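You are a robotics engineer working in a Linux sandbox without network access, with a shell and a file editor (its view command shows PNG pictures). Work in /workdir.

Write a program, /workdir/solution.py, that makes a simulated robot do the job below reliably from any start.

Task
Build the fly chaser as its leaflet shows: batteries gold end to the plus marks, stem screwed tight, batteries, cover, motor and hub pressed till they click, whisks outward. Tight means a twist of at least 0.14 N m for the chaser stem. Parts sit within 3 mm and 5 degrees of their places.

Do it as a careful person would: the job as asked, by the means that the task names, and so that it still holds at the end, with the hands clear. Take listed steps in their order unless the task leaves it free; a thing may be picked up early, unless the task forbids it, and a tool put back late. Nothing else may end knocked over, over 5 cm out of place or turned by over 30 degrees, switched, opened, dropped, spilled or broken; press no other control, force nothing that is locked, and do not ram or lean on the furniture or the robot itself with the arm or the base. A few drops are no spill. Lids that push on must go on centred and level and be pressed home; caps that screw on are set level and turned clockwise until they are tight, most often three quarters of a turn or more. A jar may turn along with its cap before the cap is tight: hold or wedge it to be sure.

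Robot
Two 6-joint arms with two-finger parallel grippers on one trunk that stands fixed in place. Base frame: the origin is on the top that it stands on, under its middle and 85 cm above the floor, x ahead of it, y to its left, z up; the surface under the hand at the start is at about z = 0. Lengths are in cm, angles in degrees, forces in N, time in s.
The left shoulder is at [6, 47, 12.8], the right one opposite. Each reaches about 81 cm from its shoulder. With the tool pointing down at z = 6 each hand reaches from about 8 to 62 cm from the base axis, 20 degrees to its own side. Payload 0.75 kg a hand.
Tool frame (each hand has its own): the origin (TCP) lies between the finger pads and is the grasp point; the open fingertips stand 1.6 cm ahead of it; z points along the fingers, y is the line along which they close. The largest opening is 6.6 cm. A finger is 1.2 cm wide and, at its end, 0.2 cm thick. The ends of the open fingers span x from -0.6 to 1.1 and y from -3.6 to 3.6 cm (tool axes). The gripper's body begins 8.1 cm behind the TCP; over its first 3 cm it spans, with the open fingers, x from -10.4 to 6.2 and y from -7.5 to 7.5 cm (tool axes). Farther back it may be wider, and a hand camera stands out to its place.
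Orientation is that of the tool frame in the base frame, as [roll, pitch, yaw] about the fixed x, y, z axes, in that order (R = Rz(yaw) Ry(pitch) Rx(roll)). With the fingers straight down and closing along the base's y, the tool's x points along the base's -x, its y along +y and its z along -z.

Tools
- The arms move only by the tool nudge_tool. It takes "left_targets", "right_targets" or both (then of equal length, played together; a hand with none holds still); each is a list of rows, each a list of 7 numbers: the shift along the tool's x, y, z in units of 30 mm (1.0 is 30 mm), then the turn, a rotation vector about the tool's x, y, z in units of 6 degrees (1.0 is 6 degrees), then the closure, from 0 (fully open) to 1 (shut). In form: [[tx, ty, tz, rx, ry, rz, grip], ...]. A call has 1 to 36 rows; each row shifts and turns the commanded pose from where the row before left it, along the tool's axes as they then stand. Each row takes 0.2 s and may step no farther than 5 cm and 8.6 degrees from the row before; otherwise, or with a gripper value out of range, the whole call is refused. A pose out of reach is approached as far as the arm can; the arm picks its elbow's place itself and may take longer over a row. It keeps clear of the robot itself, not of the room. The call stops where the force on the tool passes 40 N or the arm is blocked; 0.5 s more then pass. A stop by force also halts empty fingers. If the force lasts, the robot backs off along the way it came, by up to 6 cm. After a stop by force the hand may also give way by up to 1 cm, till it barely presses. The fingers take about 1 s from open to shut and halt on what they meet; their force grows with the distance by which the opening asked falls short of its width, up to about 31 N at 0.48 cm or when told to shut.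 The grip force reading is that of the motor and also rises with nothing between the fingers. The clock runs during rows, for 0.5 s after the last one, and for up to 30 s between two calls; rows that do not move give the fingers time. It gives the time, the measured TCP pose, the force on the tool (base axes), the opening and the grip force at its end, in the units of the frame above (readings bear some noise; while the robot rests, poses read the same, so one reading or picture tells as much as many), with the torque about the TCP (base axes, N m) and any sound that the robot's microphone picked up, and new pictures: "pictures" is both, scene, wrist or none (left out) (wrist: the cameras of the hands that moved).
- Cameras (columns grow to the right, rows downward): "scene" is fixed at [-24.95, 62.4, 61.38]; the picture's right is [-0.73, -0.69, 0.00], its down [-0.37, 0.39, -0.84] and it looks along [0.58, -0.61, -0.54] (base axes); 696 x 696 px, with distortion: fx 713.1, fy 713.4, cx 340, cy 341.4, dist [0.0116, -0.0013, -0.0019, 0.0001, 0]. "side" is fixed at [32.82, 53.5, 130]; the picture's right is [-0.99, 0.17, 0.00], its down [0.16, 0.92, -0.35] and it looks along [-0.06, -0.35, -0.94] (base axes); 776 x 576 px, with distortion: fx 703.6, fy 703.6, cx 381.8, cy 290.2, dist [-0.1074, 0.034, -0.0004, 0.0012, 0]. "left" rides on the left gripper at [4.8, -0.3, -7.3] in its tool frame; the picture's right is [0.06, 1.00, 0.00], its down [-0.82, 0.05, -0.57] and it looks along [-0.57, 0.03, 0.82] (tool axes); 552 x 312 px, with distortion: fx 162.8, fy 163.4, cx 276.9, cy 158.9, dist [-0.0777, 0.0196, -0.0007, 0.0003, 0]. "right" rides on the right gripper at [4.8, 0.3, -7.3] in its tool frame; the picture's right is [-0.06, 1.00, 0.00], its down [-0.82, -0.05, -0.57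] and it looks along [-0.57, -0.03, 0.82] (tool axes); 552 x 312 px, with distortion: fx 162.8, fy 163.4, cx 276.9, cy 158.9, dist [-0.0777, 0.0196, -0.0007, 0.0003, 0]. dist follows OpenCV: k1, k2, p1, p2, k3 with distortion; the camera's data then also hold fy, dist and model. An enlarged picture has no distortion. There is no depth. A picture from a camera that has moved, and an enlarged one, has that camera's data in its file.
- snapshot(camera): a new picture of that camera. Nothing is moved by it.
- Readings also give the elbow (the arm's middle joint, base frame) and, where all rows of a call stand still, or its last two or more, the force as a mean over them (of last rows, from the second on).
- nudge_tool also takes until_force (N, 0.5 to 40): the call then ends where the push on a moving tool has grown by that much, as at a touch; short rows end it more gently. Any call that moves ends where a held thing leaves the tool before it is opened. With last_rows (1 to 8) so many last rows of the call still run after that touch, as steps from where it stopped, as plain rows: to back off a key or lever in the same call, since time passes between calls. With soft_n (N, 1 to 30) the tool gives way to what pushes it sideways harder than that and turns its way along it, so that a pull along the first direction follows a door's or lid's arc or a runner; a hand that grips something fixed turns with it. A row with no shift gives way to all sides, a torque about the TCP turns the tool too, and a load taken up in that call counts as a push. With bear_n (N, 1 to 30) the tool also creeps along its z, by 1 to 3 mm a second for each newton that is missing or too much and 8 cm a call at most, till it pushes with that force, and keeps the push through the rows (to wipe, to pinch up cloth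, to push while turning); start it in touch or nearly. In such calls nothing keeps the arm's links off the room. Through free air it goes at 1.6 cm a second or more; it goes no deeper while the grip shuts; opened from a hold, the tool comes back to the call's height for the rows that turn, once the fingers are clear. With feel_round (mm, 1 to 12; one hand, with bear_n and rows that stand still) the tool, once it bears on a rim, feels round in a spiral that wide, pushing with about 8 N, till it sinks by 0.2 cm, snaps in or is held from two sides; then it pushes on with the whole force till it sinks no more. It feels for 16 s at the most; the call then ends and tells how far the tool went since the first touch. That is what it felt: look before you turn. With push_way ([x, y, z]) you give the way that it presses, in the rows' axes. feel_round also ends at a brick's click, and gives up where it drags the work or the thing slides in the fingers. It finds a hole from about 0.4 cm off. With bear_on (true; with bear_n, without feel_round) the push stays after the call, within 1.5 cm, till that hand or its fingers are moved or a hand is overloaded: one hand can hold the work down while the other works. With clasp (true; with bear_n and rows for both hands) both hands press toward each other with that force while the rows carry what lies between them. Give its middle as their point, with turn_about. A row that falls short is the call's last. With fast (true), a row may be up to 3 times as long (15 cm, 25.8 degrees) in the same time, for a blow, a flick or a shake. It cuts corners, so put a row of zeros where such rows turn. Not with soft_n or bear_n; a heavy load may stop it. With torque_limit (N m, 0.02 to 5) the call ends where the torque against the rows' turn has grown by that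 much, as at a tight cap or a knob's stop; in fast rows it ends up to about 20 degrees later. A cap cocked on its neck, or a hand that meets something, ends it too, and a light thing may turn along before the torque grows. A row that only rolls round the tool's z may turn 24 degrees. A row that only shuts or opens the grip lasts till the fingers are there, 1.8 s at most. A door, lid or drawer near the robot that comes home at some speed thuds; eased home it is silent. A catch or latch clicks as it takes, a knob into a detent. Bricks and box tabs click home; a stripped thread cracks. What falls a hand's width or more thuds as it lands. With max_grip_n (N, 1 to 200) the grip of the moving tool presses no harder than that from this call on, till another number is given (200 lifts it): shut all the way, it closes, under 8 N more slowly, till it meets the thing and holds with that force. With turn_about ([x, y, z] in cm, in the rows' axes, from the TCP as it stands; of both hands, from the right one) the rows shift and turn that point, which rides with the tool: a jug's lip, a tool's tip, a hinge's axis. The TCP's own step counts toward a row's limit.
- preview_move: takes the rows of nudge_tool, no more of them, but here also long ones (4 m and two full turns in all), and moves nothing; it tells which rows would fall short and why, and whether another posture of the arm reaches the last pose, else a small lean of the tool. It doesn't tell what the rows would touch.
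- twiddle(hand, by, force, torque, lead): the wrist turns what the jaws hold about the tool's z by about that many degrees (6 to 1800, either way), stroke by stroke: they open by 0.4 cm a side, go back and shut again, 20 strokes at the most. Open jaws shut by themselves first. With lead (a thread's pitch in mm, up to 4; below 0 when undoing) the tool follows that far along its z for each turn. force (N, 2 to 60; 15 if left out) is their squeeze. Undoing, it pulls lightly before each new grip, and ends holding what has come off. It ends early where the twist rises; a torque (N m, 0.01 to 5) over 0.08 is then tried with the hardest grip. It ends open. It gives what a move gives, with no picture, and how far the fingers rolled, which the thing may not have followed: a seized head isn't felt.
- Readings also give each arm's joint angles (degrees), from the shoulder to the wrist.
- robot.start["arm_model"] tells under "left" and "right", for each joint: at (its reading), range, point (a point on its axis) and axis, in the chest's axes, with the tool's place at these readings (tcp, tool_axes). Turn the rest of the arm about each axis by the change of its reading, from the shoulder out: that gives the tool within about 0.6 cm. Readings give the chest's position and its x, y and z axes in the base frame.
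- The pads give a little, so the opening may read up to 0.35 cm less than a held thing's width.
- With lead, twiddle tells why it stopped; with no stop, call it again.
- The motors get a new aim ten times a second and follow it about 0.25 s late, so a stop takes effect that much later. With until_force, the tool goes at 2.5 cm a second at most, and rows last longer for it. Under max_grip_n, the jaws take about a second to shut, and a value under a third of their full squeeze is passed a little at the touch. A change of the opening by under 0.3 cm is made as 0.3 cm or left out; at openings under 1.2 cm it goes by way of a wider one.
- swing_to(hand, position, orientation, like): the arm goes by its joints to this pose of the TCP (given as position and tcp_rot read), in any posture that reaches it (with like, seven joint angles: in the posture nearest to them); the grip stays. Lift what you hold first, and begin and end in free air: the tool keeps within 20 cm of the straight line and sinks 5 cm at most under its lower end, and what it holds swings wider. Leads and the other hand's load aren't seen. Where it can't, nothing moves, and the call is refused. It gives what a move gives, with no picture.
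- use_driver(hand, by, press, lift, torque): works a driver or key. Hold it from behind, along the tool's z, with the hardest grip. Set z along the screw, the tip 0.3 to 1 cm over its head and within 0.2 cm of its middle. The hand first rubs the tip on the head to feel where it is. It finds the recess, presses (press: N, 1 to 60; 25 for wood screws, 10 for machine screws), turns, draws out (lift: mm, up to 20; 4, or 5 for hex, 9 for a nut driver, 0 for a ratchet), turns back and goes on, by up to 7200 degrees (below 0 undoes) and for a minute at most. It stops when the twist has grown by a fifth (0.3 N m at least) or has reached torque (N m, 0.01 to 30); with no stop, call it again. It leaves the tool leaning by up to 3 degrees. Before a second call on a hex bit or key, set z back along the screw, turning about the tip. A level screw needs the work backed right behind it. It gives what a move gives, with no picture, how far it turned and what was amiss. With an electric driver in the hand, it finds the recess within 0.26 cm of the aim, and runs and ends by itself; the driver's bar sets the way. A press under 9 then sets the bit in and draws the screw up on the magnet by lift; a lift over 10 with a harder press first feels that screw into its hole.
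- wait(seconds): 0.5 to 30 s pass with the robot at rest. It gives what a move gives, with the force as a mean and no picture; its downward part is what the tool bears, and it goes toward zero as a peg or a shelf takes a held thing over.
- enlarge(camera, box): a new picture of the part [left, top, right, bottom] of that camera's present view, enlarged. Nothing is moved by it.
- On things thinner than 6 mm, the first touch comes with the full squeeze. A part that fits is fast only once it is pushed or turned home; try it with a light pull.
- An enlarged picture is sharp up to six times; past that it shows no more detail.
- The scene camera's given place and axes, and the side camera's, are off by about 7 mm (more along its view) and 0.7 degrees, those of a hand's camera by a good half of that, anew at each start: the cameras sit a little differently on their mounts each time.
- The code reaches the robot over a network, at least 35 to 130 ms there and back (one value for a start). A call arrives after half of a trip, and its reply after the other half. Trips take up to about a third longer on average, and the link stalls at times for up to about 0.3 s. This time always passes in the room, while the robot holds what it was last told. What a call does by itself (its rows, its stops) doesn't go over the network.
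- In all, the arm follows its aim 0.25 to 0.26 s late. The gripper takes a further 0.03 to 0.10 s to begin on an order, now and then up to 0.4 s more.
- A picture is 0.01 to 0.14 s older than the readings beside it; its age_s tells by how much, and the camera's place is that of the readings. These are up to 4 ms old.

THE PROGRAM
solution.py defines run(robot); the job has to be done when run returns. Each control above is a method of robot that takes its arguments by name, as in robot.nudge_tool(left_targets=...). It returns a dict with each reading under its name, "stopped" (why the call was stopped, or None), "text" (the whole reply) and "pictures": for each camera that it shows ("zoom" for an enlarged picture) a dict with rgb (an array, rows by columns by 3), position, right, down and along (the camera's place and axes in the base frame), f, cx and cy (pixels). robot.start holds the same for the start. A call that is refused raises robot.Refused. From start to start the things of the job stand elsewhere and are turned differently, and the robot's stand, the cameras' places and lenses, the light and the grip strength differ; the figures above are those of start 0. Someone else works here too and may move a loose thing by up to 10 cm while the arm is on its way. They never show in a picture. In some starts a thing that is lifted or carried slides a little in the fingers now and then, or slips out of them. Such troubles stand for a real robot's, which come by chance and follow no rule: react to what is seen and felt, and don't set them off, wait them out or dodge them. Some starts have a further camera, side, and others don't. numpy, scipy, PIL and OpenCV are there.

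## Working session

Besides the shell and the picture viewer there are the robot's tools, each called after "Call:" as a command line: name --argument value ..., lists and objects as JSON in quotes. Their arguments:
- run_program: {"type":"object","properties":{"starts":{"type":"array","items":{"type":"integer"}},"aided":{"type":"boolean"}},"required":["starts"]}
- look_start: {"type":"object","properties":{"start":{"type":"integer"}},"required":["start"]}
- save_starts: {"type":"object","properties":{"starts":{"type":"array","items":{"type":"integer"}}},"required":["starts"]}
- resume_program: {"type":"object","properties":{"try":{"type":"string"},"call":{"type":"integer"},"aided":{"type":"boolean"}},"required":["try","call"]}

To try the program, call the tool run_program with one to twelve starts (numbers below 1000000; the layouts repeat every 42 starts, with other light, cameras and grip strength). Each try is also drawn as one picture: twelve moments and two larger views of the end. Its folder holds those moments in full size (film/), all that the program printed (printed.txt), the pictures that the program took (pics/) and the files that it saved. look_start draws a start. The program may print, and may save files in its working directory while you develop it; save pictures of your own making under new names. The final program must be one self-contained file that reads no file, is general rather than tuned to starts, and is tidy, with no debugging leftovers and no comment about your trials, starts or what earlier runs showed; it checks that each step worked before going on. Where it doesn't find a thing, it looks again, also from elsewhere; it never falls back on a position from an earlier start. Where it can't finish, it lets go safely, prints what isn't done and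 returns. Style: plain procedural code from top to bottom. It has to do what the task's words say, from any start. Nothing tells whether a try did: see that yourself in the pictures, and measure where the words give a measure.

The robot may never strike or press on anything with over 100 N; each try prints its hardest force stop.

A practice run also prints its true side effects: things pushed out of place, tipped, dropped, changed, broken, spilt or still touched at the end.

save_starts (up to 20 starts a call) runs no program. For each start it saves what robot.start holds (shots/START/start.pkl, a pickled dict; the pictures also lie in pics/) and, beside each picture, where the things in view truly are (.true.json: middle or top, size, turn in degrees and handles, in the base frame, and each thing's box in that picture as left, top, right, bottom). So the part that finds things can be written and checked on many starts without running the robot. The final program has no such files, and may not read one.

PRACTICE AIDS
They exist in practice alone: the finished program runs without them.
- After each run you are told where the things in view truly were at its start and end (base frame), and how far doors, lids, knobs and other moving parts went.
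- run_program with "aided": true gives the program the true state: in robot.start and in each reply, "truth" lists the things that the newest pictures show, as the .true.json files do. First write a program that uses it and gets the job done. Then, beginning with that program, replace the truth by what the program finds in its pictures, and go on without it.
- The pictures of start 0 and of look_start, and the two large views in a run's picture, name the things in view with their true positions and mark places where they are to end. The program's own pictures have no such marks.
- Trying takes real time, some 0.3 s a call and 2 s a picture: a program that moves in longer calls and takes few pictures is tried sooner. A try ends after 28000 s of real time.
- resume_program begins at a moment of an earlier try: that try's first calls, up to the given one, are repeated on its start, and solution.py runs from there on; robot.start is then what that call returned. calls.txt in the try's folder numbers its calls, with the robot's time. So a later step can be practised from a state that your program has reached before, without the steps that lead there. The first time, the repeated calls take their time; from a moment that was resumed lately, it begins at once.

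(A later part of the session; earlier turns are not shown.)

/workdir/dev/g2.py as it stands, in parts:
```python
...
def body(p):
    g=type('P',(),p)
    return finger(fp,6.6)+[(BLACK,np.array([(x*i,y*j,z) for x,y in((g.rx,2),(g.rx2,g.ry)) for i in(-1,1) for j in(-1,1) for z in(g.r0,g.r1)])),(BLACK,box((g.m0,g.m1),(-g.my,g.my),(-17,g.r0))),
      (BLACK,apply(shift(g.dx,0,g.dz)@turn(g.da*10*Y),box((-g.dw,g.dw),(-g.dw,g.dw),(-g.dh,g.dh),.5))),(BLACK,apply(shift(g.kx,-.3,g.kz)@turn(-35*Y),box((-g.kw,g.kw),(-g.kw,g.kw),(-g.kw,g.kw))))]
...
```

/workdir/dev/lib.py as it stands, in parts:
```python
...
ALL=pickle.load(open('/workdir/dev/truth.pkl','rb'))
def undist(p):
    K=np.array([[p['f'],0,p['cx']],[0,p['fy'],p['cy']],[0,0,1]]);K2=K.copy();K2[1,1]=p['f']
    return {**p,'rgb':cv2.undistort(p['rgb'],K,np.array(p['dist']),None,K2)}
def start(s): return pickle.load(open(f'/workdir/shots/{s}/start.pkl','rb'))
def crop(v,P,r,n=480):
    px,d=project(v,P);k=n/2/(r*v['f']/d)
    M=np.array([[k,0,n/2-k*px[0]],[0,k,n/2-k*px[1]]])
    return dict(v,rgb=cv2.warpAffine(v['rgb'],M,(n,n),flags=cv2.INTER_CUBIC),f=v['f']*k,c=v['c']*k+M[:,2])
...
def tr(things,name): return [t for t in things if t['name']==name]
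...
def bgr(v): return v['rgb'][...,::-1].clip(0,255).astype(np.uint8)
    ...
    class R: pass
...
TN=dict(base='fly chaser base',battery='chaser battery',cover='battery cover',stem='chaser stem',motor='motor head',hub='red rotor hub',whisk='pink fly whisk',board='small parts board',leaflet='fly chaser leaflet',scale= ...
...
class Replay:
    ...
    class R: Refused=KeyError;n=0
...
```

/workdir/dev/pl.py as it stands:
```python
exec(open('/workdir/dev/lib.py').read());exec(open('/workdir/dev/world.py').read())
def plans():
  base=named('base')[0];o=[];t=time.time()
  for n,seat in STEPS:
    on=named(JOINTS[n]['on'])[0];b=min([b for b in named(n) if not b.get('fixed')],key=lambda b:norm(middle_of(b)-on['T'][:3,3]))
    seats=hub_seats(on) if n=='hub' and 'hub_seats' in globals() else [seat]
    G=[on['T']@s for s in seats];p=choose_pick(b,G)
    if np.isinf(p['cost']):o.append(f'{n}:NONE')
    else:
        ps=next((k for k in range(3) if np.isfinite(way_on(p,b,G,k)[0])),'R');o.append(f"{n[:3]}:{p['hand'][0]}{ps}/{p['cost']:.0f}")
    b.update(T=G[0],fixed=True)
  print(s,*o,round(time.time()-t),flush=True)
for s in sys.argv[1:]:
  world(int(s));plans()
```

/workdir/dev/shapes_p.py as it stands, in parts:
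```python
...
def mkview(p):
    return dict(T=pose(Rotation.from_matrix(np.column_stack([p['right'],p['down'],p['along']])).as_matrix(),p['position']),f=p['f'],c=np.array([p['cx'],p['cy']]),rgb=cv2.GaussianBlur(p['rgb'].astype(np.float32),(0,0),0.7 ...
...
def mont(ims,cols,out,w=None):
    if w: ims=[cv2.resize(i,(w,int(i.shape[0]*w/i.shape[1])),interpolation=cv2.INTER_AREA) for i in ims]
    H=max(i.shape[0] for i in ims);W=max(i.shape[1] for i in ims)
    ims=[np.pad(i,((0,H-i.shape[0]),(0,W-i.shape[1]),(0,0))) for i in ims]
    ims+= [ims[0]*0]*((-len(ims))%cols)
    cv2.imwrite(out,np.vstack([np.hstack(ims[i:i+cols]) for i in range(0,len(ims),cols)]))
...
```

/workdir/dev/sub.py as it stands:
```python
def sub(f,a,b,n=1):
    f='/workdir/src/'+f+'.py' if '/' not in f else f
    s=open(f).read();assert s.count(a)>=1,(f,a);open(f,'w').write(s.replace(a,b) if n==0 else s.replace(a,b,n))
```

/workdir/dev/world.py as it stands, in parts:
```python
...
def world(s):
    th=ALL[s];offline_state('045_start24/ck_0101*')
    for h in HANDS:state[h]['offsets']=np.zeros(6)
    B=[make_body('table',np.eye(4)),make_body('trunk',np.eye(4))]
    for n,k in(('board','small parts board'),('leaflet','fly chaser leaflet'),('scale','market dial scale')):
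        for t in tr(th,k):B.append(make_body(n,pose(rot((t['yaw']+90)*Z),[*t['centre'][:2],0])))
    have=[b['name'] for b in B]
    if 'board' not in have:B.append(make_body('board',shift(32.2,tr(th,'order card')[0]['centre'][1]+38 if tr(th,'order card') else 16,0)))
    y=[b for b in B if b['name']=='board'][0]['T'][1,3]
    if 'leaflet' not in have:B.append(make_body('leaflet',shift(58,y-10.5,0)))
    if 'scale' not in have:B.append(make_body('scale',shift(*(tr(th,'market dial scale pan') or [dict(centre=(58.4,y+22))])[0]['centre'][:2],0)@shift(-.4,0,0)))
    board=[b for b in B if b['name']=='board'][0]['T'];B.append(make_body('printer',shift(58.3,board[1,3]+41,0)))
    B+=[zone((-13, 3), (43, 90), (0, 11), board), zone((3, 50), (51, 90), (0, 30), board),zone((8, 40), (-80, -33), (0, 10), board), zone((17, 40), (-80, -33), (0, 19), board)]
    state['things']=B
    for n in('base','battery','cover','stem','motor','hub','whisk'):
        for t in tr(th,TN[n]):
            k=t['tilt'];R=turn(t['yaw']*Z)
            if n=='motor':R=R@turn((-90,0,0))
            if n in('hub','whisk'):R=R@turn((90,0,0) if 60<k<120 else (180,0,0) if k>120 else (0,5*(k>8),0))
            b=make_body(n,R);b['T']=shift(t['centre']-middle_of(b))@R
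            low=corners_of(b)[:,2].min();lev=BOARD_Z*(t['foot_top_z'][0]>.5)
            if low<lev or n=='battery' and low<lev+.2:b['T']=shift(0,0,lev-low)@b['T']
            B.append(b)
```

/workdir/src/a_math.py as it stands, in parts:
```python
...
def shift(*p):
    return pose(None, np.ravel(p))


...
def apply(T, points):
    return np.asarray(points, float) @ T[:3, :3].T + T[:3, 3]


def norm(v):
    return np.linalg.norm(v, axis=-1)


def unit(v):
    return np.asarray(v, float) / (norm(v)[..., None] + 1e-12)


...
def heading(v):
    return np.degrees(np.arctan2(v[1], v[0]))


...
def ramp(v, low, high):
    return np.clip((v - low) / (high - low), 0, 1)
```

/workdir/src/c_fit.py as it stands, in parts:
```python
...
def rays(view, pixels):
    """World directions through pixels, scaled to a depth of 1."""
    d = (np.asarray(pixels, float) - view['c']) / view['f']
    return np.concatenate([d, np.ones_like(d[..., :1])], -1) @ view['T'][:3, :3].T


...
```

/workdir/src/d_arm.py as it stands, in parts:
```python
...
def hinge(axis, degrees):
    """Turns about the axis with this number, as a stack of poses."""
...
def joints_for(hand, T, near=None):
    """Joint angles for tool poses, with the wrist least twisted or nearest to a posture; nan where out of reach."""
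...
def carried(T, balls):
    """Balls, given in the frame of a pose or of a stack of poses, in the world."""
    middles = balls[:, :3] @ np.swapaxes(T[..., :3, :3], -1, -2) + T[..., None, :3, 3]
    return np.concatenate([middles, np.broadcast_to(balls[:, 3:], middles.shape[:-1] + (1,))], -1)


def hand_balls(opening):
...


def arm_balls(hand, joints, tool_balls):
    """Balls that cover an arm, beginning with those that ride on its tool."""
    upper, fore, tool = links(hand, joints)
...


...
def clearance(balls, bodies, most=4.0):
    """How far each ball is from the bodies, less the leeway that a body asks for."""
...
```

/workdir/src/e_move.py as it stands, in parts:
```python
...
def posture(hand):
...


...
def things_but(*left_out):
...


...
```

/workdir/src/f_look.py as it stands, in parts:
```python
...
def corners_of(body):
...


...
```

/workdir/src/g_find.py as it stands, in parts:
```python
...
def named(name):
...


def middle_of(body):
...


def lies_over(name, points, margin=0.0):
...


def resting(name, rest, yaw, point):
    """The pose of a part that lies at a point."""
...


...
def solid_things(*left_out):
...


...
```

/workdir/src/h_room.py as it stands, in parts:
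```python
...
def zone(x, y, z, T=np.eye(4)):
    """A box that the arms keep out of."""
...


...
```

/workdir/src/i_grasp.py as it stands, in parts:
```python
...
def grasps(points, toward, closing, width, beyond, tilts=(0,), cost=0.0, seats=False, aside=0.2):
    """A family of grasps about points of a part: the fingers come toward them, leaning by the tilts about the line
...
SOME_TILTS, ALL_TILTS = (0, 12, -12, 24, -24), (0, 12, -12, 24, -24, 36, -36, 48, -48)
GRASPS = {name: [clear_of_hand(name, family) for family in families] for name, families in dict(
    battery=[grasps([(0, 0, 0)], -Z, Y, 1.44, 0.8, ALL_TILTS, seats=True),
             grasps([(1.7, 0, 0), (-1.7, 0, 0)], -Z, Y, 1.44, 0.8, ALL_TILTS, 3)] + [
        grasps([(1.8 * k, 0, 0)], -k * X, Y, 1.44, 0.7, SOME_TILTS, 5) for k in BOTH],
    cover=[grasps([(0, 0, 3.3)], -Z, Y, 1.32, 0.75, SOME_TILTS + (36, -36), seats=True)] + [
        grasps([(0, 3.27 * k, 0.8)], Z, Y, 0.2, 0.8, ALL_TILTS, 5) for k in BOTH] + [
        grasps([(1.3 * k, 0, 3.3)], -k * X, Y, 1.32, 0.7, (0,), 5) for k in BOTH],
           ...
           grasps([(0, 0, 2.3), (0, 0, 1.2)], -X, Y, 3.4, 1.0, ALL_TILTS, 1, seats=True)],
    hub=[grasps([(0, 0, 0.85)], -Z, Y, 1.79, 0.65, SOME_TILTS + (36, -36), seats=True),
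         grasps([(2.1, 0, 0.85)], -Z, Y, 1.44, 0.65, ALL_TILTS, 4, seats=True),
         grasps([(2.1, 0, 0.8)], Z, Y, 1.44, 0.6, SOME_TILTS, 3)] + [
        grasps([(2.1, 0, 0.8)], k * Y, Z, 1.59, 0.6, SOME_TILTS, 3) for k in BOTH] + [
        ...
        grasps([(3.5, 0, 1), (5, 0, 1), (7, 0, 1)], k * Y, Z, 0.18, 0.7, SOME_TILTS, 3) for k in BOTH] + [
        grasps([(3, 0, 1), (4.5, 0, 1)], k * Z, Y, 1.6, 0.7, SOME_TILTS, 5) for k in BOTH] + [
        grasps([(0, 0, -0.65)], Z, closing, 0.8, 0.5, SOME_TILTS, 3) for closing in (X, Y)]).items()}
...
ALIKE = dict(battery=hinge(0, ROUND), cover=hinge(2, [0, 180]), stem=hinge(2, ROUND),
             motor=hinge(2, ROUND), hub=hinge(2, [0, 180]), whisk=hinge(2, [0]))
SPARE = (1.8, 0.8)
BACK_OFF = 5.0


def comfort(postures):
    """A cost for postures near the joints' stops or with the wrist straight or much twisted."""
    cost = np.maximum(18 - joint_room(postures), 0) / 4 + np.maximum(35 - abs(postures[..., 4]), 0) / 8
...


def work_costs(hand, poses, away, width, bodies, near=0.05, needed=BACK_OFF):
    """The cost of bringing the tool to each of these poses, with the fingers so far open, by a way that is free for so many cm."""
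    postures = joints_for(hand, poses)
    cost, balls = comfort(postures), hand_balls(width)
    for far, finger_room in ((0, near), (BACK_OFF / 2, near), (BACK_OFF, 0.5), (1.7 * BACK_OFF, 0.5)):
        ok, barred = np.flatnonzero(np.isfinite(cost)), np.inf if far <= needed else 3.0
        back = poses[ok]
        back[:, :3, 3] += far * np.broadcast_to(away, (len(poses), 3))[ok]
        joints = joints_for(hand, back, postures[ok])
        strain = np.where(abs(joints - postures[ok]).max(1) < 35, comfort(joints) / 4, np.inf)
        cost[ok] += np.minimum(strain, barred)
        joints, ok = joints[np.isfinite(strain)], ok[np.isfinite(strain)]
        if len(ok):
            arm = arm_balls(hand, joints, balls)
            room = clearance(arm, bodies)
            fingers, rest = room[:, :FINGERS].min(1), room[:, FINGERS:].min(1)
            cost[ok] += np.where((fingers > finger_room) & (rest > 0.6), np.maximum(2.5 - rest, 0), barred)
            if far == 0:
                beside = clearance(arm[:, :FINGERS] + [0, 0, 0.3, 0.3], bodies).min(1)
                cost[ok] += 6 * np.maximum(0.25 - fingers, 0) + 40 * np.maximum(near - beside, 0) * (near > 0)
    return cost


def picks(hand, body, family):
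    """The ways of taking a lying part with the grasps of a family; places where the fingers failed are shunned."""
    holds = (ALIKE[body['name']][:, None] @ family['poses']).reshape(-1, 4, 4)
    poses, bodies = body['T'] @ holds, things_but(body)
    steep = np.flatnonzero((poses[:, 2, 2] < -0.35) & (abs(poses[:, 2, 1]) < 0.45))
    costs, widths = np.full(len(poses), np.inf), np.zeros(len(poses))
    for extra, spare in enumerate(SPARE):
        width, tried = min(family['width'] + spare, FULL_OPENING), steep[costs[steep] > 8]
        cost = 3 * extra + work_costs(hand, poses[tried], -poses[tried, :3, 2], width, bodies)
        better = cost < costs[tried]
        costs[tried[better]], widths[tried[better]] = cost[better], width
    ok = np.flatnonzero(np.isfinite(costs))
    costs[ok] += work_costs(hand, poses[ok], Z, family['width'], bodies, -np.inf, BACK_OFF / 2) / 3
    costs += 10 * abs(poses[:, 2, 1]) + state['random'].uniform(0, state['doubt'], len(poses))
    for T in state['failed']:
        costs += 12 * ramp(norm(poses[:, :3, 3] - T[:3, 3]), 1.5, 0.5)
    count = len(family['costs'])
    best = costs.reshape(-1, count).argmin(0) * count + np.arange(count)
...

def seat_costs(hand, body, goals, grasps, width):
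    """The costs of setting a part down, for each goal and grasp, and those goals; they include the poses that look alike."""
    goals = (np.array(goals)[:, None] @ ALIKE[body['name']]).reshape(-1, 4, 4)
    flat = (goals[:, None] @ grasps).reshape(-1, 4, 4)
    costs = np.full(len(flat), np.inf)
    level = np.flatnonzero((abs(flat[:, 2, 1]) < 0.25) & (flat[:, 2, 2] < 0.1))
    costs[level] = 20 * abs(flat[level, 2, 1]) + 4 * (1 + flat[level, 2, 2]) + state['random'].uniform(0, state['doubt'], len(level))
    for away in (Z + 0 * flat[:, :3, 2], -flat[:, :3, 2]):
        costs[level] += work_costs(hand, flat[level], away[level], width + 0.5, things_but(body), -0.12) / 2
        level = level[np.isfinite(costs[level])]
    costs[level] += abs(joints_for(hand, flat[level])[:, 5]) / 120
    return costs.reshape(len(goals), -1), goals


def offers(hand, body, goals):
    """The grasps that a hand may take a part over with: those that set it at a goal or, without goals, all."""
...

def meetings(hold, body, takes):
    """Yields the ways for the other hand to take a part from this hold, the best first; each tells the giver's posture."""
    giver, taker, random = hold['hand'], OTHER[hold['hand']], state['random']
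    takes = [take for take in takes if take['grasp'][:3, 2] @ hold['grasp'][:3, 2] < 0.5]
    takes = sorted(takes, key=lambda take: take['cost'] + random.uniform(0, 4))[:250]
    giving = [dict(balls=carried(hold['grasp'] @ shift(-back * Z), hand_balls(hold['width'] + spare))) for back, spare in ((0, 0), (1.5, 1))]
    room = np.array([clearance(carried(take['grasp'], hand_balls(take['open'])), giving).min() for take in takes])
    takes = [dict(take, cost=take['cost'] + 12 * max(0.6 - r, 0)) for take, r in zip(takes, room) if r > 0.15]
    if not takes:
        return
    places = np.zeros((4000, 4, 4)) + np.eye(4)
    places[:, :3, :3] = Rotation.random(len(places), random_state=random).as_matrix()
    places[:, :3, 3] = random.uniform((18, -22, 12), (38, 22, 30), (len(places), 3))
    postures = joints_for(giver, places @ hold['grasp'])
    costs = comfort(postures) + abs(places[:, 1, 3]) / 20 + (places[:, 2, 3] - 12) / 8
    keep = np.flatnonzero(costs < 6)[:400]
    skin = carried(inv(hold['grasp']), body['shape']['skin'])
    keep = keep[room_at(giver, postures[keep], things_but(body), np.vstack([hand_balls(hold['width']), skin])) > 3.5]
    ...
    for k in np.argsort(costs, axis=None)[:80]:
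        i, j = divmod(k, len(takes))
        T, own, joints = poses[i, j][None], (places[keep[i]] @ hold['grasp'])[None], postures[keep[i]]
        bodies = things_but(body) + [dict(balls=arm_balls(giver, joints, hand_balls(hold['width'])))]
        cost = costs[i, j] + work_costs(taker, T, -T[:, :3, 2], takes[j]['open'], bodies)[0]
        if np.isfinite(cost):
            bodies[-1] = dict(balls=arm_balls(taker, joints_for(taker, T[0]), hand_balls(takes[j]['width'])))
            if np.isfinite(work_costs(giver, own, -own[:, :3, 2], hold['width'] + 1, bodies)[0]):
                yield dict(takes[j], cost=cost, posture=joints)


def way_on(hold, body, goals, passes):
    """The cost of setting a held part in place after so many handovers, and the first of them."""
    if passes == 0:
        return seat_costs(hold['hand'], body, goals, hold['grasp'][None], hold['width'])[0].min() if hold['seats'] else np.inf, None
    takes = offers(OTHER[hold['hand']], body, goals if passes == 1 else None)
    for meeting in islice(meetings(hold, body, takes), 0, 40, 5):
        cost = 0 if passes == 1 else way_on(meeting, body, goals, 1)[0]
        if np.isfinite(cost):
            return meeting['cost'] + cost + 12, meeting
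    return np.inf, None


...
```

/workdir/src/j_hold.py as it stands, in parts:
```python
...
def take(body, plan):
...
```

```bash
cd /workdir; cat > dev/why.py <<'E'
exec(open('/workdir/dev/lib.py').read());exec(open('/workdir/dev/world.py').read())
from collections import Counter
def why(b):
    print(' ',b['name'],middle_of(b),'x',b['T'][:3,0],'z',b['T'][:3,2],'low',corners_of(b)[:,2].min().round(2))
    for h in HANDS:
        for f,fam in enumerate(GRASPS[b['name']]):
            P=b['T']@(ALIKE[b['name']][:,None]@fam['poses']).reshape(-1,4,4);P=P[(P[:,2,2]<-.35)&(abs(P[:,2,1])<.45)]
            if not len(P):continue
            q=joints_for(h,P);ok=np.isfinite(comfort(q));q=q[ok]
            if not ok.any():continue
            B=arm_balls(h,q,hand_balls(fam['width']+.8));O=things_but(b);R=np.array([clearance(B,[o]) for o in O])
            fi=R[...,:FINGERS].min(2);ar=R[...,FINGERS:].min(2);g=fi.min(0)>.05;k=np.argmax(np.minimum(fi.min(0)-.05,ar.min(0)-.6))
            print('    ',h,f,len(P),'reach',ok.sum(),'fingers ok',g.sum(),'arm ok',(g&(ar.min(0)>.6)).sum(),'best',O[fi[:,k].argmin()]['name'],fi[:,k].min().round(2),O[ar[:,k].argmin()]['name'],ar[:,k].min().round(1),P[ok][k,:3,2])
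for a in sys.argv[1:]:
    s,n=a.split(':');world(int(s));print(s,'scale',named('scale')[0]['T'][:2,3],round(heading(named('scale')[0]['T'][:3,0])),'board',named('board')[0]['T'][:2,3])
    for b in named(n):
        if not any(picks(h,b,f) for h in HANDS for f in GRASPS[n]):why(b)
E
python dev/why.py 0:battery 5:battery 16:battery 25:battery 28:battery 33:battery 38:battery 9:whisk 34:whisk 11:motor 25:motor 28:motor 14:hub
```

```text
0 scale [58.  22.7] -4 board [32.2  1. ]
  battery [48.8  34.    0.72] x [-0.45  0.89  0.  ] z [0. 0. 1.] low 0.0
     left 0 160 reach 153 fingers ok 0 arm ok 0 best table -0.24 scale 1.0 [ 0.36  0.18 -0.91]
     left 1 320 reach 300 fingers ok 0 arm ok 0 best table -0.24 scale 1.9 [ 0.36  0.18 -0.91]
     left 3 40 reach 36 fingers ok 0 arm ok 0 best printer -1.57 zone -3.3 [ 0.56 -0.74 -0.37]
5 scale [58.6 37. ] 0 board [32.2 16. ]
  battery [48.2  46.4   0.72] x [ 0.29 -0.96  0.  ] z [0. 0. 1.] low 0.0
     left 0 160 reach 160 fingers ok 1 arm ok 0 best table -0.03 scale 2.0 [ 0.26 -0.14 -0.96]
     left 1 320 reach 320 fingers ok 4 arm ok 0 best table -0.03 printer 1.3 [ 0.3  -0.33 -0.89]
     left 2 40 reach 36 fingers ok 0 arm ok 0 best printer -1.78 printer -2.6 [ 0.35 -0.85 -0.4 ]
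     left 3 40 reach 40 fingers ok 0 arm ok 0 best scale -2.16 scale -5.6 [-0.11  0.92 -0.37]
16 scale [57.6 25. ] -6 board [32.2  1. ]
  battery [44.8  28.5   0.72] x [-0.03  1.    0.  ] z [0. 0. 1.] low 0.0
     left 0 160 reach 160 fingers ok 0 arm ok 0 best board -0.34 scale 1.6 [ 0.41  0.01 -0.91]
     left 1 320 reach 320 fingers ok 0 arm ok 0 best board -0.34 scale 1.8 [ 0.41  0.01 -0.91]
     left 2 40 reach 32 fingers ok 0 arm ok 0 best board -1.46 table -1.1 [ 0.13  0.92 -0.37]
     left 3 40 reach 36 fingers ok 0 arm ok 0 best board -0.49 printer -2.4 [ 0.12 -0.91 -0.4 ]
25 scale [57.1 27.5] -1 board [32.2  6. ]
  battery [19.7  26.8   0.72] x [-0.07  1.    0.  ] z [0. 0. 1.] low 0.0
     left 0 160 reach 148 fingers ok 0 arm ok 0 best table -0.24 table 4.0 [ 0.41  0.03 -0.91]
     left 1 320 reach 294 fingers ok 0 arm ok 0 best board -0.17 trunk 2.4 [ 0.22 -0.39 -0.89]
     left 2 40 reach 36 fingers ok 0 arm ok 0 best board -1.28 table -1.1 [-0.23  0.9  -0.37]
     left 3 40 reach 38 fingers ok 0 arm ok 0 best board -0.32 table -1.1 [ 0.15 -0.91 -0.4 ]
     right 0 160 reach 4 fingers ok 0 arm ok 0 best board -0.46 board 1.2 [ 0.09  0.75 -0.65]
     right 1 320 reach 11 fingers ok 0 arm ok 0 best table -0.26 base 1.1 [ 0.29  0.61 -0.74]
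     right 2 40 reach 32 fingers ok 0 arm ok 0 best board -1.28 table -1.1 [-0.23  0.9  -0.37]
28 scale [59.4 28.5] 13 board [32.2  6. ]
  battery [50.3  23.    0.72] x [0.17 0.98 0.  ] z [0. 0. 1.] low 0.0
     left 0 160 reach 148 fingers ok 0 arm ok 0 best table -0.26 leaflet 0.4 [ 0.43  0.52 -0.74]
     left 1 320 reach 294 fingers ok 0 arm ok 0 best table -0.25 scale 1.0 [ 0.44  0.34 -0.83]
     left 2 40 reach 8 fingers ok 0 arm ok 0 best leaflet -1.28 leaflet -1.2 [ 0.32  0.87 -0.37]
     left 3 40 reach 40 fingers ok 0 arm ok 0 best scale -3.57 scale -4.3 [ 0.   -0.93 -0.37]
33 scale [59.5 29.8] 4 board [32.8  6.2]
  battery [50.8  20.2   0.72] x [-0.19 -0.98  0.  ] z [0. 0. 1.] low 0.0
     left 0 160 reach 136 fingers ok 0 arm ok 0 best table -0.24 leaflet 0.8 [ 0.43  0.13 -0.89]
     left 1 320 reach 270 fingers ok 1 arm ok 0 best table -0.24 scale 0.6 [ 0.4  -0.08 -0.91]
     left 2 40 reach 40 fingers ok 0 arm ok 0 best scale -2.92 scale -6.3 [-0.01 -0.93 -0.37]
38 scale [60.7 25.2] -4 board [32.2  1. ]
  battery [50.2  16.9   0.72] x [-0.53  0.85  0.  ] z [0. 0. 1.] low 0.0
     left 0 160 reach 98 fingers ok 0 arm ok 0 best table -0.27 scale 0.6 [ 0.53 -0.15 -0.83]
     left 1 320 reach 191 fingers ok 2 arm ok 0 best table -0.07 scale 0.8 [ 0.45 -0.41 -0.79]
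     left 3 40 reach 36 fingers ok 0 arm ok 0 best table -0.37 board -1.3 [ 0.41 -0.82 -0.4 ]
9 scale [56.7 27.2] 1 board [32.9  5.9]
  whisk [44.3 27.9  1.8] x [-0.47 -0.88  0.  ] z [-0.88  0.47  0.  ] low 0.41
     left 1 60 reach 60 fingers ok 36 arm ok 0 best board 0.59 scale -0.3 [ 0.19  0.36 -0.91]
34 scale [50.4 27.9] 11 board [27.2  6. ]
  whisk [36.7 21.7  1.2] x [ 0.05 -0.99 -0.09] z [ 0.   -0.09  1.  ] low 0.35
     left 0 23 reach 23 fingers ok 23 arm ok 0 best board 0.65 scale -1.5 [-0.03  0.66 -0.75]
     left 3 40 reach 40 fingers ok 0 arm ok 0 best board -0.18 scale -1.1 [-0.03  0.48 -0.87]
11 scale [59.5 27.7] -2 board [32.2  6. ]
  motor [ 46.3  -25.6    1.71] x [ 0.73 -0.68  0.  ] z [0.68 0.73 0.  ] low 0.0
     right 1 368 reach 290 fingers ok 0 arm ok 0 best zone -1.37 zone -1.2 [ 0.08 -0.36 -0.93]
25 scale [57.1 27.5] -1 board [32.2  6. ]
  motor [ 44.9 -24.5   2.3] x [ 0.33 -0.95  0.  ] z [0.95 0.33 0.  ] low 0.6
     right 1 368 reach 276 fingers ok 1 arm ok 0 best zone -0.82 zone 0.5 [-0.1  -0.35 -0.93]
28 scale [59.4 28.5] 13 board [32.2  6. ]
  motor [46.9  -8.9   1.71] x [1. 0. 0.] z [0. 1. 0.] low 0.0
     left 0 48 reach 48 fingers ok 0 arm ok 0 best leaflet -0.21 leaflet -1.2 [-0.13 -0.91 -0.39]
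     left 1 368 reach 44 fingers ok 0 arm ok 0 best leaflet -0.12 leaflet 1.6 [ 0.25 -0.59 -0.77]
     right 1 368 reach 243 fingers ok 0 arm ok 0 best leaflet -0.05 stem 1.3 [ 0.28  0.41 -0.87]
14 scale [56.4 29.6] -7 board [32.2  6. ]
  hub [ 19.8 -21.5   0.8] x [0.05 1.   0.  ] z [0. 0. 1.] low 0.0
     left 0 48 reach 4 fingers ok 0 arm ok 0 best board -0.39 cover 2.3 [-0.03 -0.59 -0.81]
     left 1 56 reach 10 fingers ok 0 arm ok 0 best board -0.3 cover 2.2 [-0.03 -0.59 -0.81]
     left 5 4 reach 2 fingers ok 0 arm ok 0 best cover -1.63 table -1.1 [-0.05 -0.91 -0.41]
     right 0 48 reach 48 fingers ok 0 arm ok 0 best board -0.29 table 4.0 [ 0.  0. -1.]
     right 1 56 reach 56 fingers ok 0 arm ok 0 best board -0.23 table 4.0 [ 0.01  0.21 -0.98]
     right 5 4 reach 3 fingers ok 0 arm ok 0 best cover -1.63 table -1.1 [-0.05 -0.91 -0.41]
```

```bash
cd /workdir; python - <<'E'
exec(open('/workdir/dev/lib.py').read())
from collections import defaultdict
D=defaultdict(list)
for s in range(42):
    th=ALL[s];b=tr(th,TN['board'])
    if not b:continue
    for t in th:
        if t['name'] not in [TN[k] for k in('base','battery','cover','stem','motor','hub','whisk')]:D[t['name']].append((np.subtract(t['centre'],[*b[0]['centre'][:2],0]),t.get('size'),t.get('yaw'),t['centre'][0]))
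for k,v in D.items():
    P=np.array([e[0] for e in v]);print(k,len(v),P.min(0),P.max(0),v[0][1],sorted({e[2] for e in v if e[2] is not None})[::6],'absx',min(e[3] for e in v),max(e[3] for e in v))
print(sorted({(round(tr(ALL[s],TN['board'])[0]['centre'][0]),round(tr(ALL[s],TN['board'])[0]['centre'][1])) for s in range(42) if tr(ALL[s],TN['board'])}))
E
ls shots/11/pics
```

```text
market dial scale pan 35 [23.1 21.3 20.3] [32.1 24.2 20.3] None [] absx 50.8 64.3
small parts board 36 [0.  0.  1.6] [0.  0.  1.6] [62.0, 23.0, 3.1] [-92.0] absx 27.2 32.9
fly chaser leaflet 34 [ 23.4 -11.3  13.3] [27.1 -8.3 13.3] [42.0, 19.3, 26.5] [-94.0, -85.0] absx 51.2 58.8
market dial scale 34 [22.7 21.2  8.5] [31.7 24.2  8.5] [17.0, 16.7, 17.0] [-103.0, -95.0, -89.0, -81.0] absx 50.4 63.9
cookie can lid 33 [-6.4 37.2  0.2] [-4.9 38.2  0.2] [8.7, 8.7, 0.4] [90.0] absx 21.5 26.8
label printer print button 27 [18.1 38.2  7.8] [19.6 38.6  7.8] None [] absx 46.0 51.0
order card 20 [ -4.4 -38.3   0. ] [ -3.4 -37.9   0. ] [10.0, 14.0, 0.1] [-90.0] absx 23.0 28.5
label printer roll cover 15 [25.4 40.8 10.4] [26.1 41.1 10.4] None [] absx 53.3 58.3
impulse bag sealer press arm 5 [ 22.7 -47.4  13.2] [ 22.8 -46.9  13.2] None [] absx 55.0 55.0
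empty cookie can 6 [-5.2 48.   5. ] [-5.2 48.   5. ] [8.0, 8.4, 10.0] [90.0] absx 27.0 27.0
label printer 2 [21.  41.   5.1] [21.1 41.   5.1] [12.0, 21.5, 10.2] [-90.0] absx 53.2 53.3
wafer rolls bag 2 [ -0.3 -54.9   1.3] [ -0.2 -54.9   1.3] None [] absx 31.9 32.0
impulse bag sealer film dial 1 [ 17.7 -65.5   5.6] [ 17.7 -65.5   5.6] None [] absx 49.9 49.9
impulse bag sealer 1 [ 17.8 -51.    4.3] [ 17.8 -51.    4.3] [34.0, 18.0, 8.5] [-90.0] absx 50.0 50.0
ribbon reel 1 [ 14.8 -81.    1.1] [ 14.8 -81.    1.1] [7.2, 6.8, 2.2] [90.0] absx 47.0 47.0
[(27, 6), (31, 6), (32, -4), (32, 1), (32, 6), (32, 11), (32, 16), (33, 6)]
000_left.json
000_left.png
000_left.true.json
000_right.json
000_right.png
000_right.true.json
000_scene.json
000_scene.png
000_scene.true.json
000_side.json
000_side.png
000_side.true.json
```

```bash
cd /workdir; cat dev/crop.py | head -20; python - <<'E'
exec(open('/workdir/dev/lib.py').read())
ims=[]
for s,P in((11,(46,-28,2)),(25,(45,-27,2)),(12,(47,-33,2))):
    S=start(s)
    for cam in('scene','side','right'):
        if cam in S['pictures']:
            v=mkview(undist(S['pictures'][cam]));ims.append(bgr(crop(v,np.array(P,float),16,400)))
mont(ims,3,'/workdir/pics/a.jpg',400)
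E
```

```text
exec(open('/workdir/dev/shapes_p.py').read())
import pickle,sys
ALL=pickle.load(open('/workdir/dev/truth.pkl','rb'))
def undist(p):
    K=np.array([[p['f'],0,p['cx']],[0,p['fy'],p['cy']],[0,0,1]]);K2=K.copy();K2[1,1]=p['f']
    return {**p,'rgb':cv2.undistort(p['rgb'],K,np.array(p['dist']),None,K2)}
def start(s): return pickle.load(open(f'/workdir/shots/{s}/start.pkl','rb'))
def crop(v,P,r,n=480):
    px,d=project(v,P);k=n/2/(r*v['f']/d)
    M=np.array([[k,0,n/2-k*px[0]],[0,k,n/2-k*px[1]]])
    return dict(v,rgb=cv2.warpAffine(v['rgb'],M,(n,n),flags=cv2.INTER_CUBIC),f=v['f']*k,c=v['c']*k+M[:,2])
if __name__=='__main__':
    ims=[]
    for s,c in[(1,'scene'),(6,'scene'),(8,'scene'),(2,'scene'),(3,'scene'),(0,'side'),(4,'side'),(13,'scene'),(24,'scene'),(35,'scene'),(26,'scene'),(30,'scene')]:
        t=[t for t in ALL[s] if t['name']=='market dial scale pan'][0]
        v=mkview(undist(start(s)['pictures'][c]));ims.append(crop(v,np.array(t['centre'])-[4,-4,10],28)['rgb'][...,::-1].clip(0,255).astype(np.uint8))
    mont(ims,4,'/tmp/m.png')
```

View /workdir/pics/a.jpg

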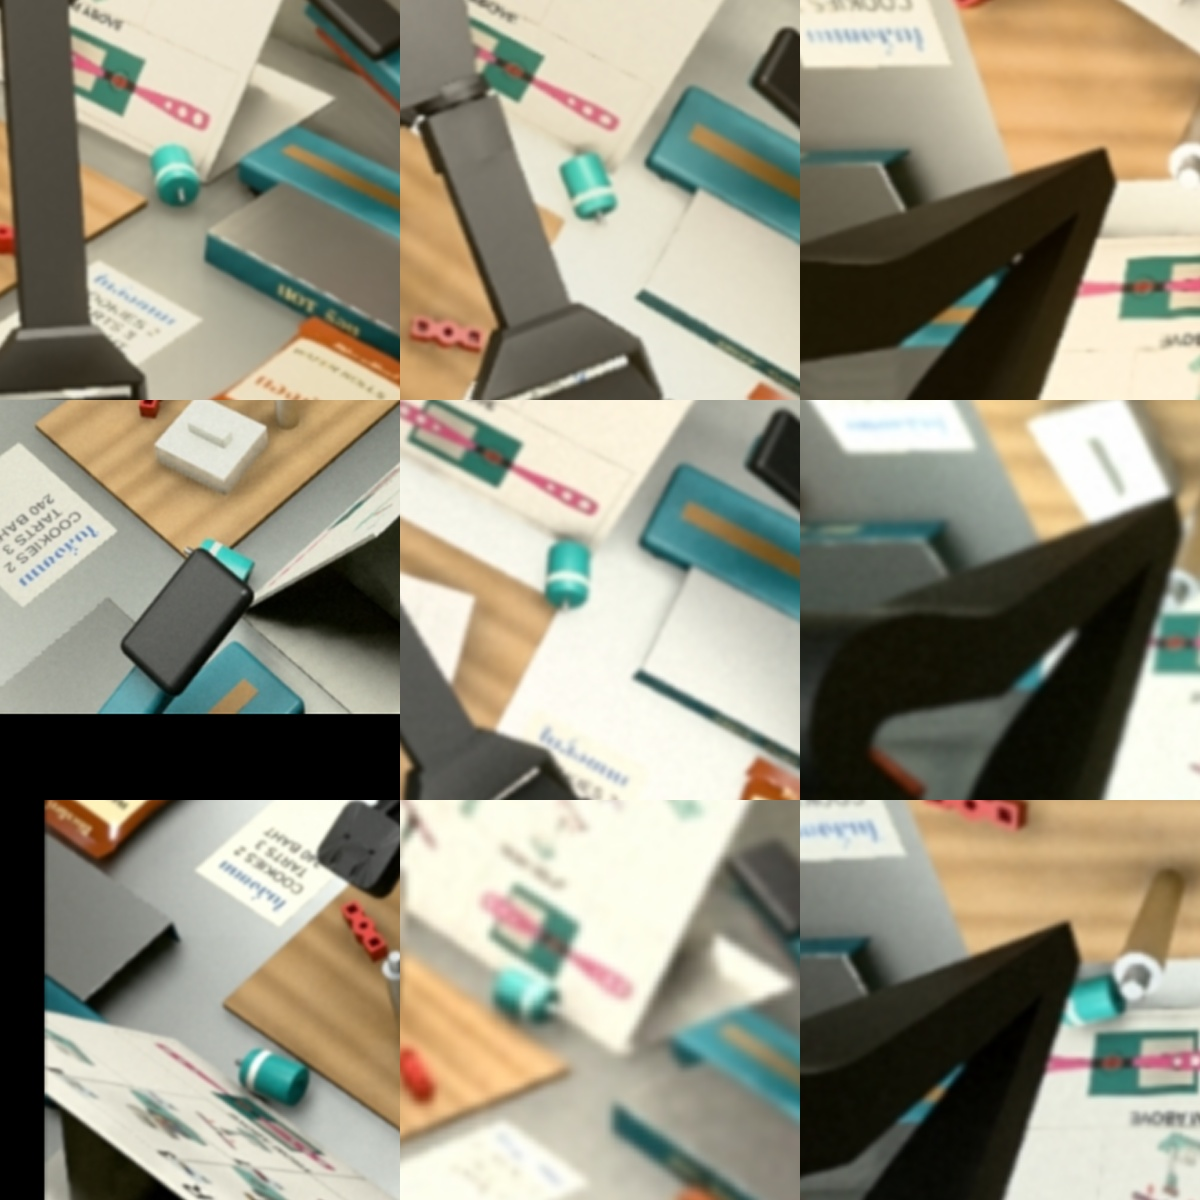

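```bash
cd /workdir; python - <<'E'
exec(open('/workdir/dev/lib.py').read())
S=start(11);P=np.array((46,-28,2.))
a=crop(mkview(undist(S['pictures']['scene'])),P,16,400);b=crop(mkview(undist(S['pictures']['side'])),P,16,400)
def tri(pa,pb):
    A=[];B=[]
    for v,p in((a,pa),(b,pb)):
        d=unit(rays(v,p));M=np.eye(3)-np.outer(d,d);A.append(M);B.append(M@v['T'][:3,3])
    return np.linalg.lstsq(np.vstack(A),np.concatenate(B),rcond=None)[0]-[32.2,6,0]
print('plate front',tri((206,232),(242,286)),'plate back',tri((268,186),(296,192)),'base front',tri((240,163),(248,152)),'base back',tri((293,128),(288,88)),'motor',tri((175,175),(186,183)))
print(tr(ALL[11],'motor head'))
E
```

```text
plate front [  7.71 -39.38   4.8 ] plate back [ 16.27 -39.29   5.25] base front [ 18.04 -34.99   4.32] base back [ 24.44 -35.32   5.05] motor [ 13.39 -32.08   3.75]
[{'name': 'motor head', 'centre': [46.3, -25.6, 1.7], 'size': [3.4, 3.4, 5.7], 'yaw': -43.0, 'tilt': 90, 'foot_top_z': [-0.1, 3.5], 'box': [35, 101, 77, 125]}]
```

```bash
cd /workdir; python - <<'E'
exec(open('dev/sub.py').read())
sub('h_room',"zone((8, 40), (-80, -33), (0, 10), board), zone((17, 40), (-80, -33), (0, 19), board)]","zone((-9, 18), (-80, -38), (0, 4), board), zone((18, 40), (-80, -33), (0, 19), board)]")
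sub('h_room',"zone((-9, 18), (-80, -38), (0, 4), board)","zone((8, 18), (-80, -38), (0, 4), board)")
sub('/workdir/dev/world.py',"zone((8, 40), (-80, -33), (0, 10), board), zone((17, 40), (-80, -33), (0, 19), board)","zone((8, 18), (-80, -38), (0, 4), board), zone((18, 40), (-80, -33), (0, 19), board)")
sub('i_grasp',"""             grasps([(1.7, 0, 0), (-1.7, 0, 0)], -Z, Y, 1.44, 0.8, ALL_TILTS, 3)] + [""","""             grasps([(1.7, 0, 0), (-1.7, 0, 0)], -Z, Y, 1.44, 0.8, ALL_TILTS, 3),
             grasps([(0, 0, 0)], -Z, X, 5.0, 0.45, (0,), 5)] + [""")
sub('i_grasp',"""SOME_TILTS + (36, -36), seats=True)] + [
        grasps([(0, 3.27""","""SOME_TILTS + (36, -36), seats=True),
           grasps([(0, 0, 3.3)], -Z, X, 4.02, 0.75, SOME_TILTS, 5, seats=True)] + [
        grasps([(0, 3.27""")
sub('i_grasp',"""         grasps([(2.1, 0, 0.8)], Z, Y, 1.44, 0.6, SOME_TILTS, 3)] + [""","""         grasps([(0, 0, 0.85)], -Z, X, 5.4, 0.65, SOME_TILTS, 6, seats=True),
         grasps([(2.1, 0, 0.8)], Z, Y, 1.44, 0.6, SOME_TILTS, 3)] + [""")
sub('i_grasp',"k * Z, Y, 1.6, 0.7, SOME_TILTS, 5)","k * Z, Y, 1.6, 0.7, ALL_TILTS[:7], 12)")
s=open('src/i_grasp.py').read()
a=s.index('def work_costs(');b=s.index('def seat_costs(')
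s=s[:a]+'''def work_costs(hand, poses, away, width, bodies, near=0.05, needed=BACK_OFF):
    """The cost of bringing the tool to each of these poses, with the fingers so far open, by a way that is free for so many cm.

    The fingers should keep more than a least clearance, above all at their sides."""
    postures = joints_for(hand, poses)
    cost, balls = comfort(postures), hand_balls(width)
    for far, least in ((0, near - 0.25), (BACK_OFF / 2, near - 0.15), (BACK_OFF, 0.4), (1.7 * BACK_OFF, 0.4)):
        ok, barred = np.flatnonzero(np.isfinite(cost)), np.inf if far <= needed else 3.0
        back = poses[ok]
        back[:, :3, 3] += far * np.broadcast_to(away, (len(poses), 3))[ok]
        joints = joints_for(hand, back, postures[ok])
        strain = np.where(abs(joints - postures[ok]).max(1) < 35, comfort(joints) / 4, np.inf)
        cost[ok] += np.minimum(strain, barred)
        joints, ok = joints[np.isfinite(strain)], ok[np.isfinite(strain)]
        if len(ok):
            arm = arm_balls(hand, joints, balls)
            room = clearance(arm, bodies)
            fingers, rest = room[:, :FINGERS].min(1), room[:, FINGERS:].min(1)
            cost[ok] += np.where((fingers > least) & (rest > 0.6), np.maximum(2.5 - rest, 0), barred)
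            if far == 0:
                beside = clearance(arm[:, :FINGERS] + [0, 0, 0.25, 0.25], bodies, 1).min(1)
                cost[ok] += 6 * np.maximum(0.25 - fingers, 0) + 100 * np.maximum(near - fingers, 0)
                cost[ok] += 40 * np.maximum(near - beside, 0) * (near > 0)
    return cost


def pick_costs(hand, body, poses, width):
    """For each of these poses of the tool, the cost of taking a part of this width there, and how far to open for it."""
    costs, widths, bodies = np.full(len(poses), np.inf), np.zeros(len(poses)), things_but(body)
    tried = np.flatnonzero((poses[:, 2, 2] < -0.35) & (abs(poses[:, 2, 1]) < 0.5))
    for extra, spare in enumerate(SPARE):
        cost = 3 * extra + work_costs(hand, poses[tried], -poses[tried, :3, 2], min(width + spare, FULL_OPENING), bodies)
        better = cost < costs[tried]
        costs[tried[better]], widths[tried[better]] = cost[better], min(width + spare, FULL_OPENING)
        tried = tried[cost > 8]
    ok = np.flatnonzero(np.isfinite(costs))
    costs[ok] += work_costs(hand, poses[ok], Z, width, bodies, -np.inf, BACK_OFF / 2) / 3
    for T in state['failed']:
        costs += 12 * ramp(norm(poses[:, :3, 3] - T[:3, 3]), 1.5, 0.5)
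    return costs + 10 * abs(poses[:, 2, 1]) + state['random'].uniform(0, state['doubt'], len(poses)), widths


def picks(hand, body, family, leans=(0,)):
    """The ways of taking a lying part with the grasps of a family; where the hand leans aside, the part tips as it is gripped."""
    holds = (ALIKE[body['name']][:, None] @ family['poses']).reshape(-1, 4, 4)
    reaches = (holds @ shift(Z) @ hinge(0, leans)[:, None] @ shift(-Z)).reshape(-1, 4, 4)
    costs, widths = pick_costs(hand, body, body['T'] @ reaches, family['width'])
    costs += np.repeat(np.abs(leans), len(holds)) * 0.7
    count = len(family['costs'])
    best = costs.reshape(-1, count).argmin(0) * count + np.arange(count)
    return [dict(hand=hand, cost=costs[k] + cost, grasp=holds[k % len(holds)], reach=reaches[k], open=widths[k],
                 width=family['width'], seats=family['seats']) for k, cost in zip(best, family['costs']) if np.isfinite(costs[k])]


'''+s[b:]
a=s.index('def meetings(');b=s.index('    if not takes:\n')
s=s[:a]+'''def beside(hold, takes):
    """The best of the takes that leave room for the hand that holds the part."""
    takes = [take for take in takes if take['grasp'][:3, 2] @ hold['grasp'][:3, 2] < 0.52]
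    takes = sorted(takes, key=lambda take: take['cost'] + state['random'].uniform(0, 4))[:250]
    giving = [dict(balls=carried(hold['grasp'] @ shift(-back * Z), hand_balls(hold['width'] + spare))) for back, spare in ((0, 0), (1.5, 1))]
    rooms = (clearance(carried(take['grasp'], hand_balls(take['open'])), giving, 1).min() for take in takes)
    return [dict(take, cost=take['cost'] + 12 * max(0.6 - room, 0)) for take, room in zip(takes, rooms) if room > 0.15]


def meetings(hold, body, takes):
    """Yields the ways for the other hand to take a part from this hold, the best first; each tells the giver's posture."""
    giver, taker, random = hold['hand'], OTHER[hold['hand']], state['random']
'''+s[b:]
s=s.replace("yield dict(takes[j], cost=cost, posture=joints)","yield dict(takes[j], reach=takes[j]['grasp'], cost=cost, posture=joints)")
a=s.index('def way_on(')
s=s[:a]+'''def lay_places(hold, body):
    """Free places on the board where a hand can lay a part from this hold, each with its cost, the best first."""
    name, board = body['name'], named('board')
    rests = [rest for rest, _ in PARTS[name]['rests'] if name != 'battery' or rest == UPRIGHT]
    goals = np.array([resting(name, rest, yaw, apply(board[0]['T'], (x, y, 0))) for rest in rests
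                      for yaw, x, y in state['random'].uniform((0, -8, -27), (360, 8, 27), (120, 3))])
    skins = carried(shift(0.5 * Z) @ goals, body['shape']['skin'])
    goals = goals[(clearance(skins, solid_things(body)).min(1) > 3) & (clearance(skins, board).min(1) > 0)
                  & lies_over('board', skins[..., :3], 1).all(1)]
    if not len(goals):
        return []
    costs, goals = seat_costs(hold['hand'], body, shift(0.2 * Z) @ goals, hold['grasp'][None], hold['width'])
    costs, goals = costs.reshape(-1, len(ALIKE[name])), goals.reshape(-1, len(ALIKE[name]), 4, 4)
    places = [dict(cost=row.min(), place=alike[row.argmin()]) for row, alike in zip(costs, goals) if np.isfinite(row.min())]
    return sorted(places, key=lambda place: place['cost'])


def way_on(hold, body, goals, way):
    """The first step, with the cost of all, for getting a held part to one of the goals in this way."""
    hand, other = hold['hand'], OTHER[hold['hand']]
    if way == 'direct' and hold['seats']:
        return dict(cost=seat_costs(hand, body, goals, hold['grasp'][None], hold['width'])[0].min())
    if way == 'handover':
        return next(meetings(hold, body, beside(hold, offers(other, body, goals))), NONE)
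    if way == 'two handovers':
        finals = offers(hand, body, goals)
        takes = list(islice((take for take in beside(hold, offers(other, body, None)) if beside(take, finals)), 25)) if finals else []
        for meeting in islice(meetings(hold, body, takes), 0, 30, 5):
            last = next(meetings(meeting, body, beside(meeting, finals)), None)
            if last is not None:
                return dict(meeting, cost=meeting['cost'] + last['cost'] / 2)
    if way == 'relay':
        finishers, others = [hand for hand in HANDS if offers(hand, body, goals)], state['things']
        places = sorted(lay_places(hold, body), key=lambda lay: lay['cost'] + min(
            [norm(lay['place'][:3, 3] - SHOULDER[finisher]) / 3 for finisher in finishers], default=0))[:6]
        try:
            state['things'] = things_but(body)
            return cheapest(dict(lay, cost=lay['cost'] + choose_pick(dict(body, T=lay['place']), goals, ['direct'])['cost'])
                            for lay in places)
        finally:
            state['things'] = others
    return NONE


def cheapest(plans):
    return min(plans, key=lambda plan: plan['cost'], default=NONE)


def choose_pick(body, goals, ways=tuple(WAYS)):
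    """The best way to take a lying part so that it can be brought to one of the goals."""
    finishers, best = [hand for hand in HANDS if offers(hand, body, goals)], NONE
    for leans in [(0,)] + [(-24, -12, 12, 24)] * (len(ALIKE[body['name']]) < 3 and len(ways) > 1):
        if best['cost'] < 30:
            break
        kinds = [sorted(picks(hand, body, family, leans), key=lambda hold: hold['cost']) for hand in HANDS
                 for family in GRASPS[body['name']] if len(ways) > 1 or (family['seats'] and hand in finishers)]
        ranked = sorted(((hold['cost'] + 2 * rank, hold) for kind in kinds for rank, hold in enumerate(kind)), key=lambda entry: entry[0])
        for way in ways:
            holds = [hold for _, hold in ranked if way == 'relay' or (OTHER[hold['hand']] if way == 'handover' else hold['hand']) in finishers]
            for hold in holds[:WAYS[way]['tries']]:
                if hold['cost'] + WAYS[way]['cost'] + 3 * (way != 'direct') < best['cost']:
                    best = cheapest([best, dict(hold, way=way, cost=hold['cost'] + WAYS[way]['cost'] + way_on(hold, body, goals, way)['cost'])])
    return best
'''
s=s.replace("BACK_OFF = 5.0\n","""BACK_OFF = 5.0
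NONE = dict(cost=np.inf)
WAYS = {'direct': dict(cost=0, tries=200), 'handover': dict(cost=12, tries=10), 'relay': dict(cost=20, tries=3),
        'two handovers': dict(cost=28, tries=4)}
""")
open('src/i_grasp.py','w').write(s)
sub('/workdir/dev/pl.py',"""ps=next((k for k in range(3) if np.isfinite(way_on(p,b,G,k)[0])),'R');""","""ps={'direct':'','handover':'1','relay':'R','two handovers':'2'}[p['way']]+'L'*(not np.allclose(p['grasp'],p['reach']));""")
E
export OMP_NUM_THREADS=1 OPENBLAS_NUM_THREADS=1; (timeout 575 python dev/pl.py 0 5 6 7 9 11 14 15 16  > /tmp/p1.txt 2>&1 &  timeout 575 python dev/pl.py 25 28 29 31 33 34 38 39 40 3 > /tmp/p2.txt 2>&1; wait); cat /tmp/p1.txt /tmp/p2.txt
```

```text
0 bat:l1/19 battery:NONE cov:r/1 ste:r/0 mot:r/13 hub:r/7 whi:rL/23 whi:l1/32 43
5 bat:l/13 bat:l/26 cov:l/1 ste:l/1 mot:r/6 hub:l/5 whi:l/5 whi:l/1 30
6 bat:l/2 bat:l/6 cov:l/2 ste:r/3 mot:r/8 hub:rR/22 whi:l2/41 whi:l2/39 71
7 bat:l/10 bat:l/20 cov:r/4 ste:r/0 mot:r/8 hub:r/1 whi:lR/24 whi:lR/22 40
9 bat:l/2 bat:l/21 cov:l/1 ste:r/1 mot:r/7 hub:r/6 whi:l/4 whi:l1L/39 33
11 bat:l/13 bat:l/13 cov:r/0 ste:r/3 mot:r/20 hub:r/6 whi:l/2 whi:l/14 24
14 bat:l/20 bat:l/29 cov:l/12 ste:l/5 mot:r/12 hub:lL/31 whi:lR/27 whi:l/10 31
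15 bat:lR/29 bat:l/11 cov:l/1 ste:l/1 mot:r/7 hub:l/6 whi:l/0 whi:l/0 37
16 bat:l/5 bat:l1/29 cov:r/2 ste:r/0 mot:r/7 hub:r/4 whi:lR/29 whi:lR/25 28
25 bat:l/18 bat:l1/41 cov:r/5 ste:r/3 mot:r/10 hub:l/5 whi:l/3 whi:l/3 32
28 bat:l/7 battery:NONE cov:r/2 ste:r/1 mot:r/16 hub:r/8 whi:l/2 whi:l/3 31
29 bat:l/13 bat:l/11 cov:r/0 ste:r/0 mot:r/8 hub:r/2 whi:lR/25 whi:lRL/38 44
31 bat:l/7 bat:l/11 cov:r/8 ste:r/3 mot:r/7 hub:rR/22 whi:l/1 whi:l/9 39
33 bat:lR/64 bat:l/10 cov:l/6 ste:r/4 mot:r/6 hub:rR/23 whi:l/2 whi:l/10 36
34 bat:l1/20 bat:l/19 cov:r/2 ste:r/0 mot:r/9 hub:r/3 whi:lL/35 whi:l/8 37
38 bat:l/8 bat:l1/57 cov:r/3 ste:r/3 mot:r/6 hub:r/9 whi:l/2 whi:l/0 30
39 bat:l/2 bat:l/7 cov:r/4 ste:r/3 mot:r/11 hub:rR/23 whi:l2/43 whi:l/2 39
40 bat:l/1 bat:l/9 cov:l/5 ste:r/3 mot:r/6 hub:r1/19 whi:l/2 whi:l2/41 36
3 bat:l/6 bat:l/13 cov:l/7 ste:l/5 mot:r/7 hub:rR/21 whi:lR/41 whi:l/2 32
```

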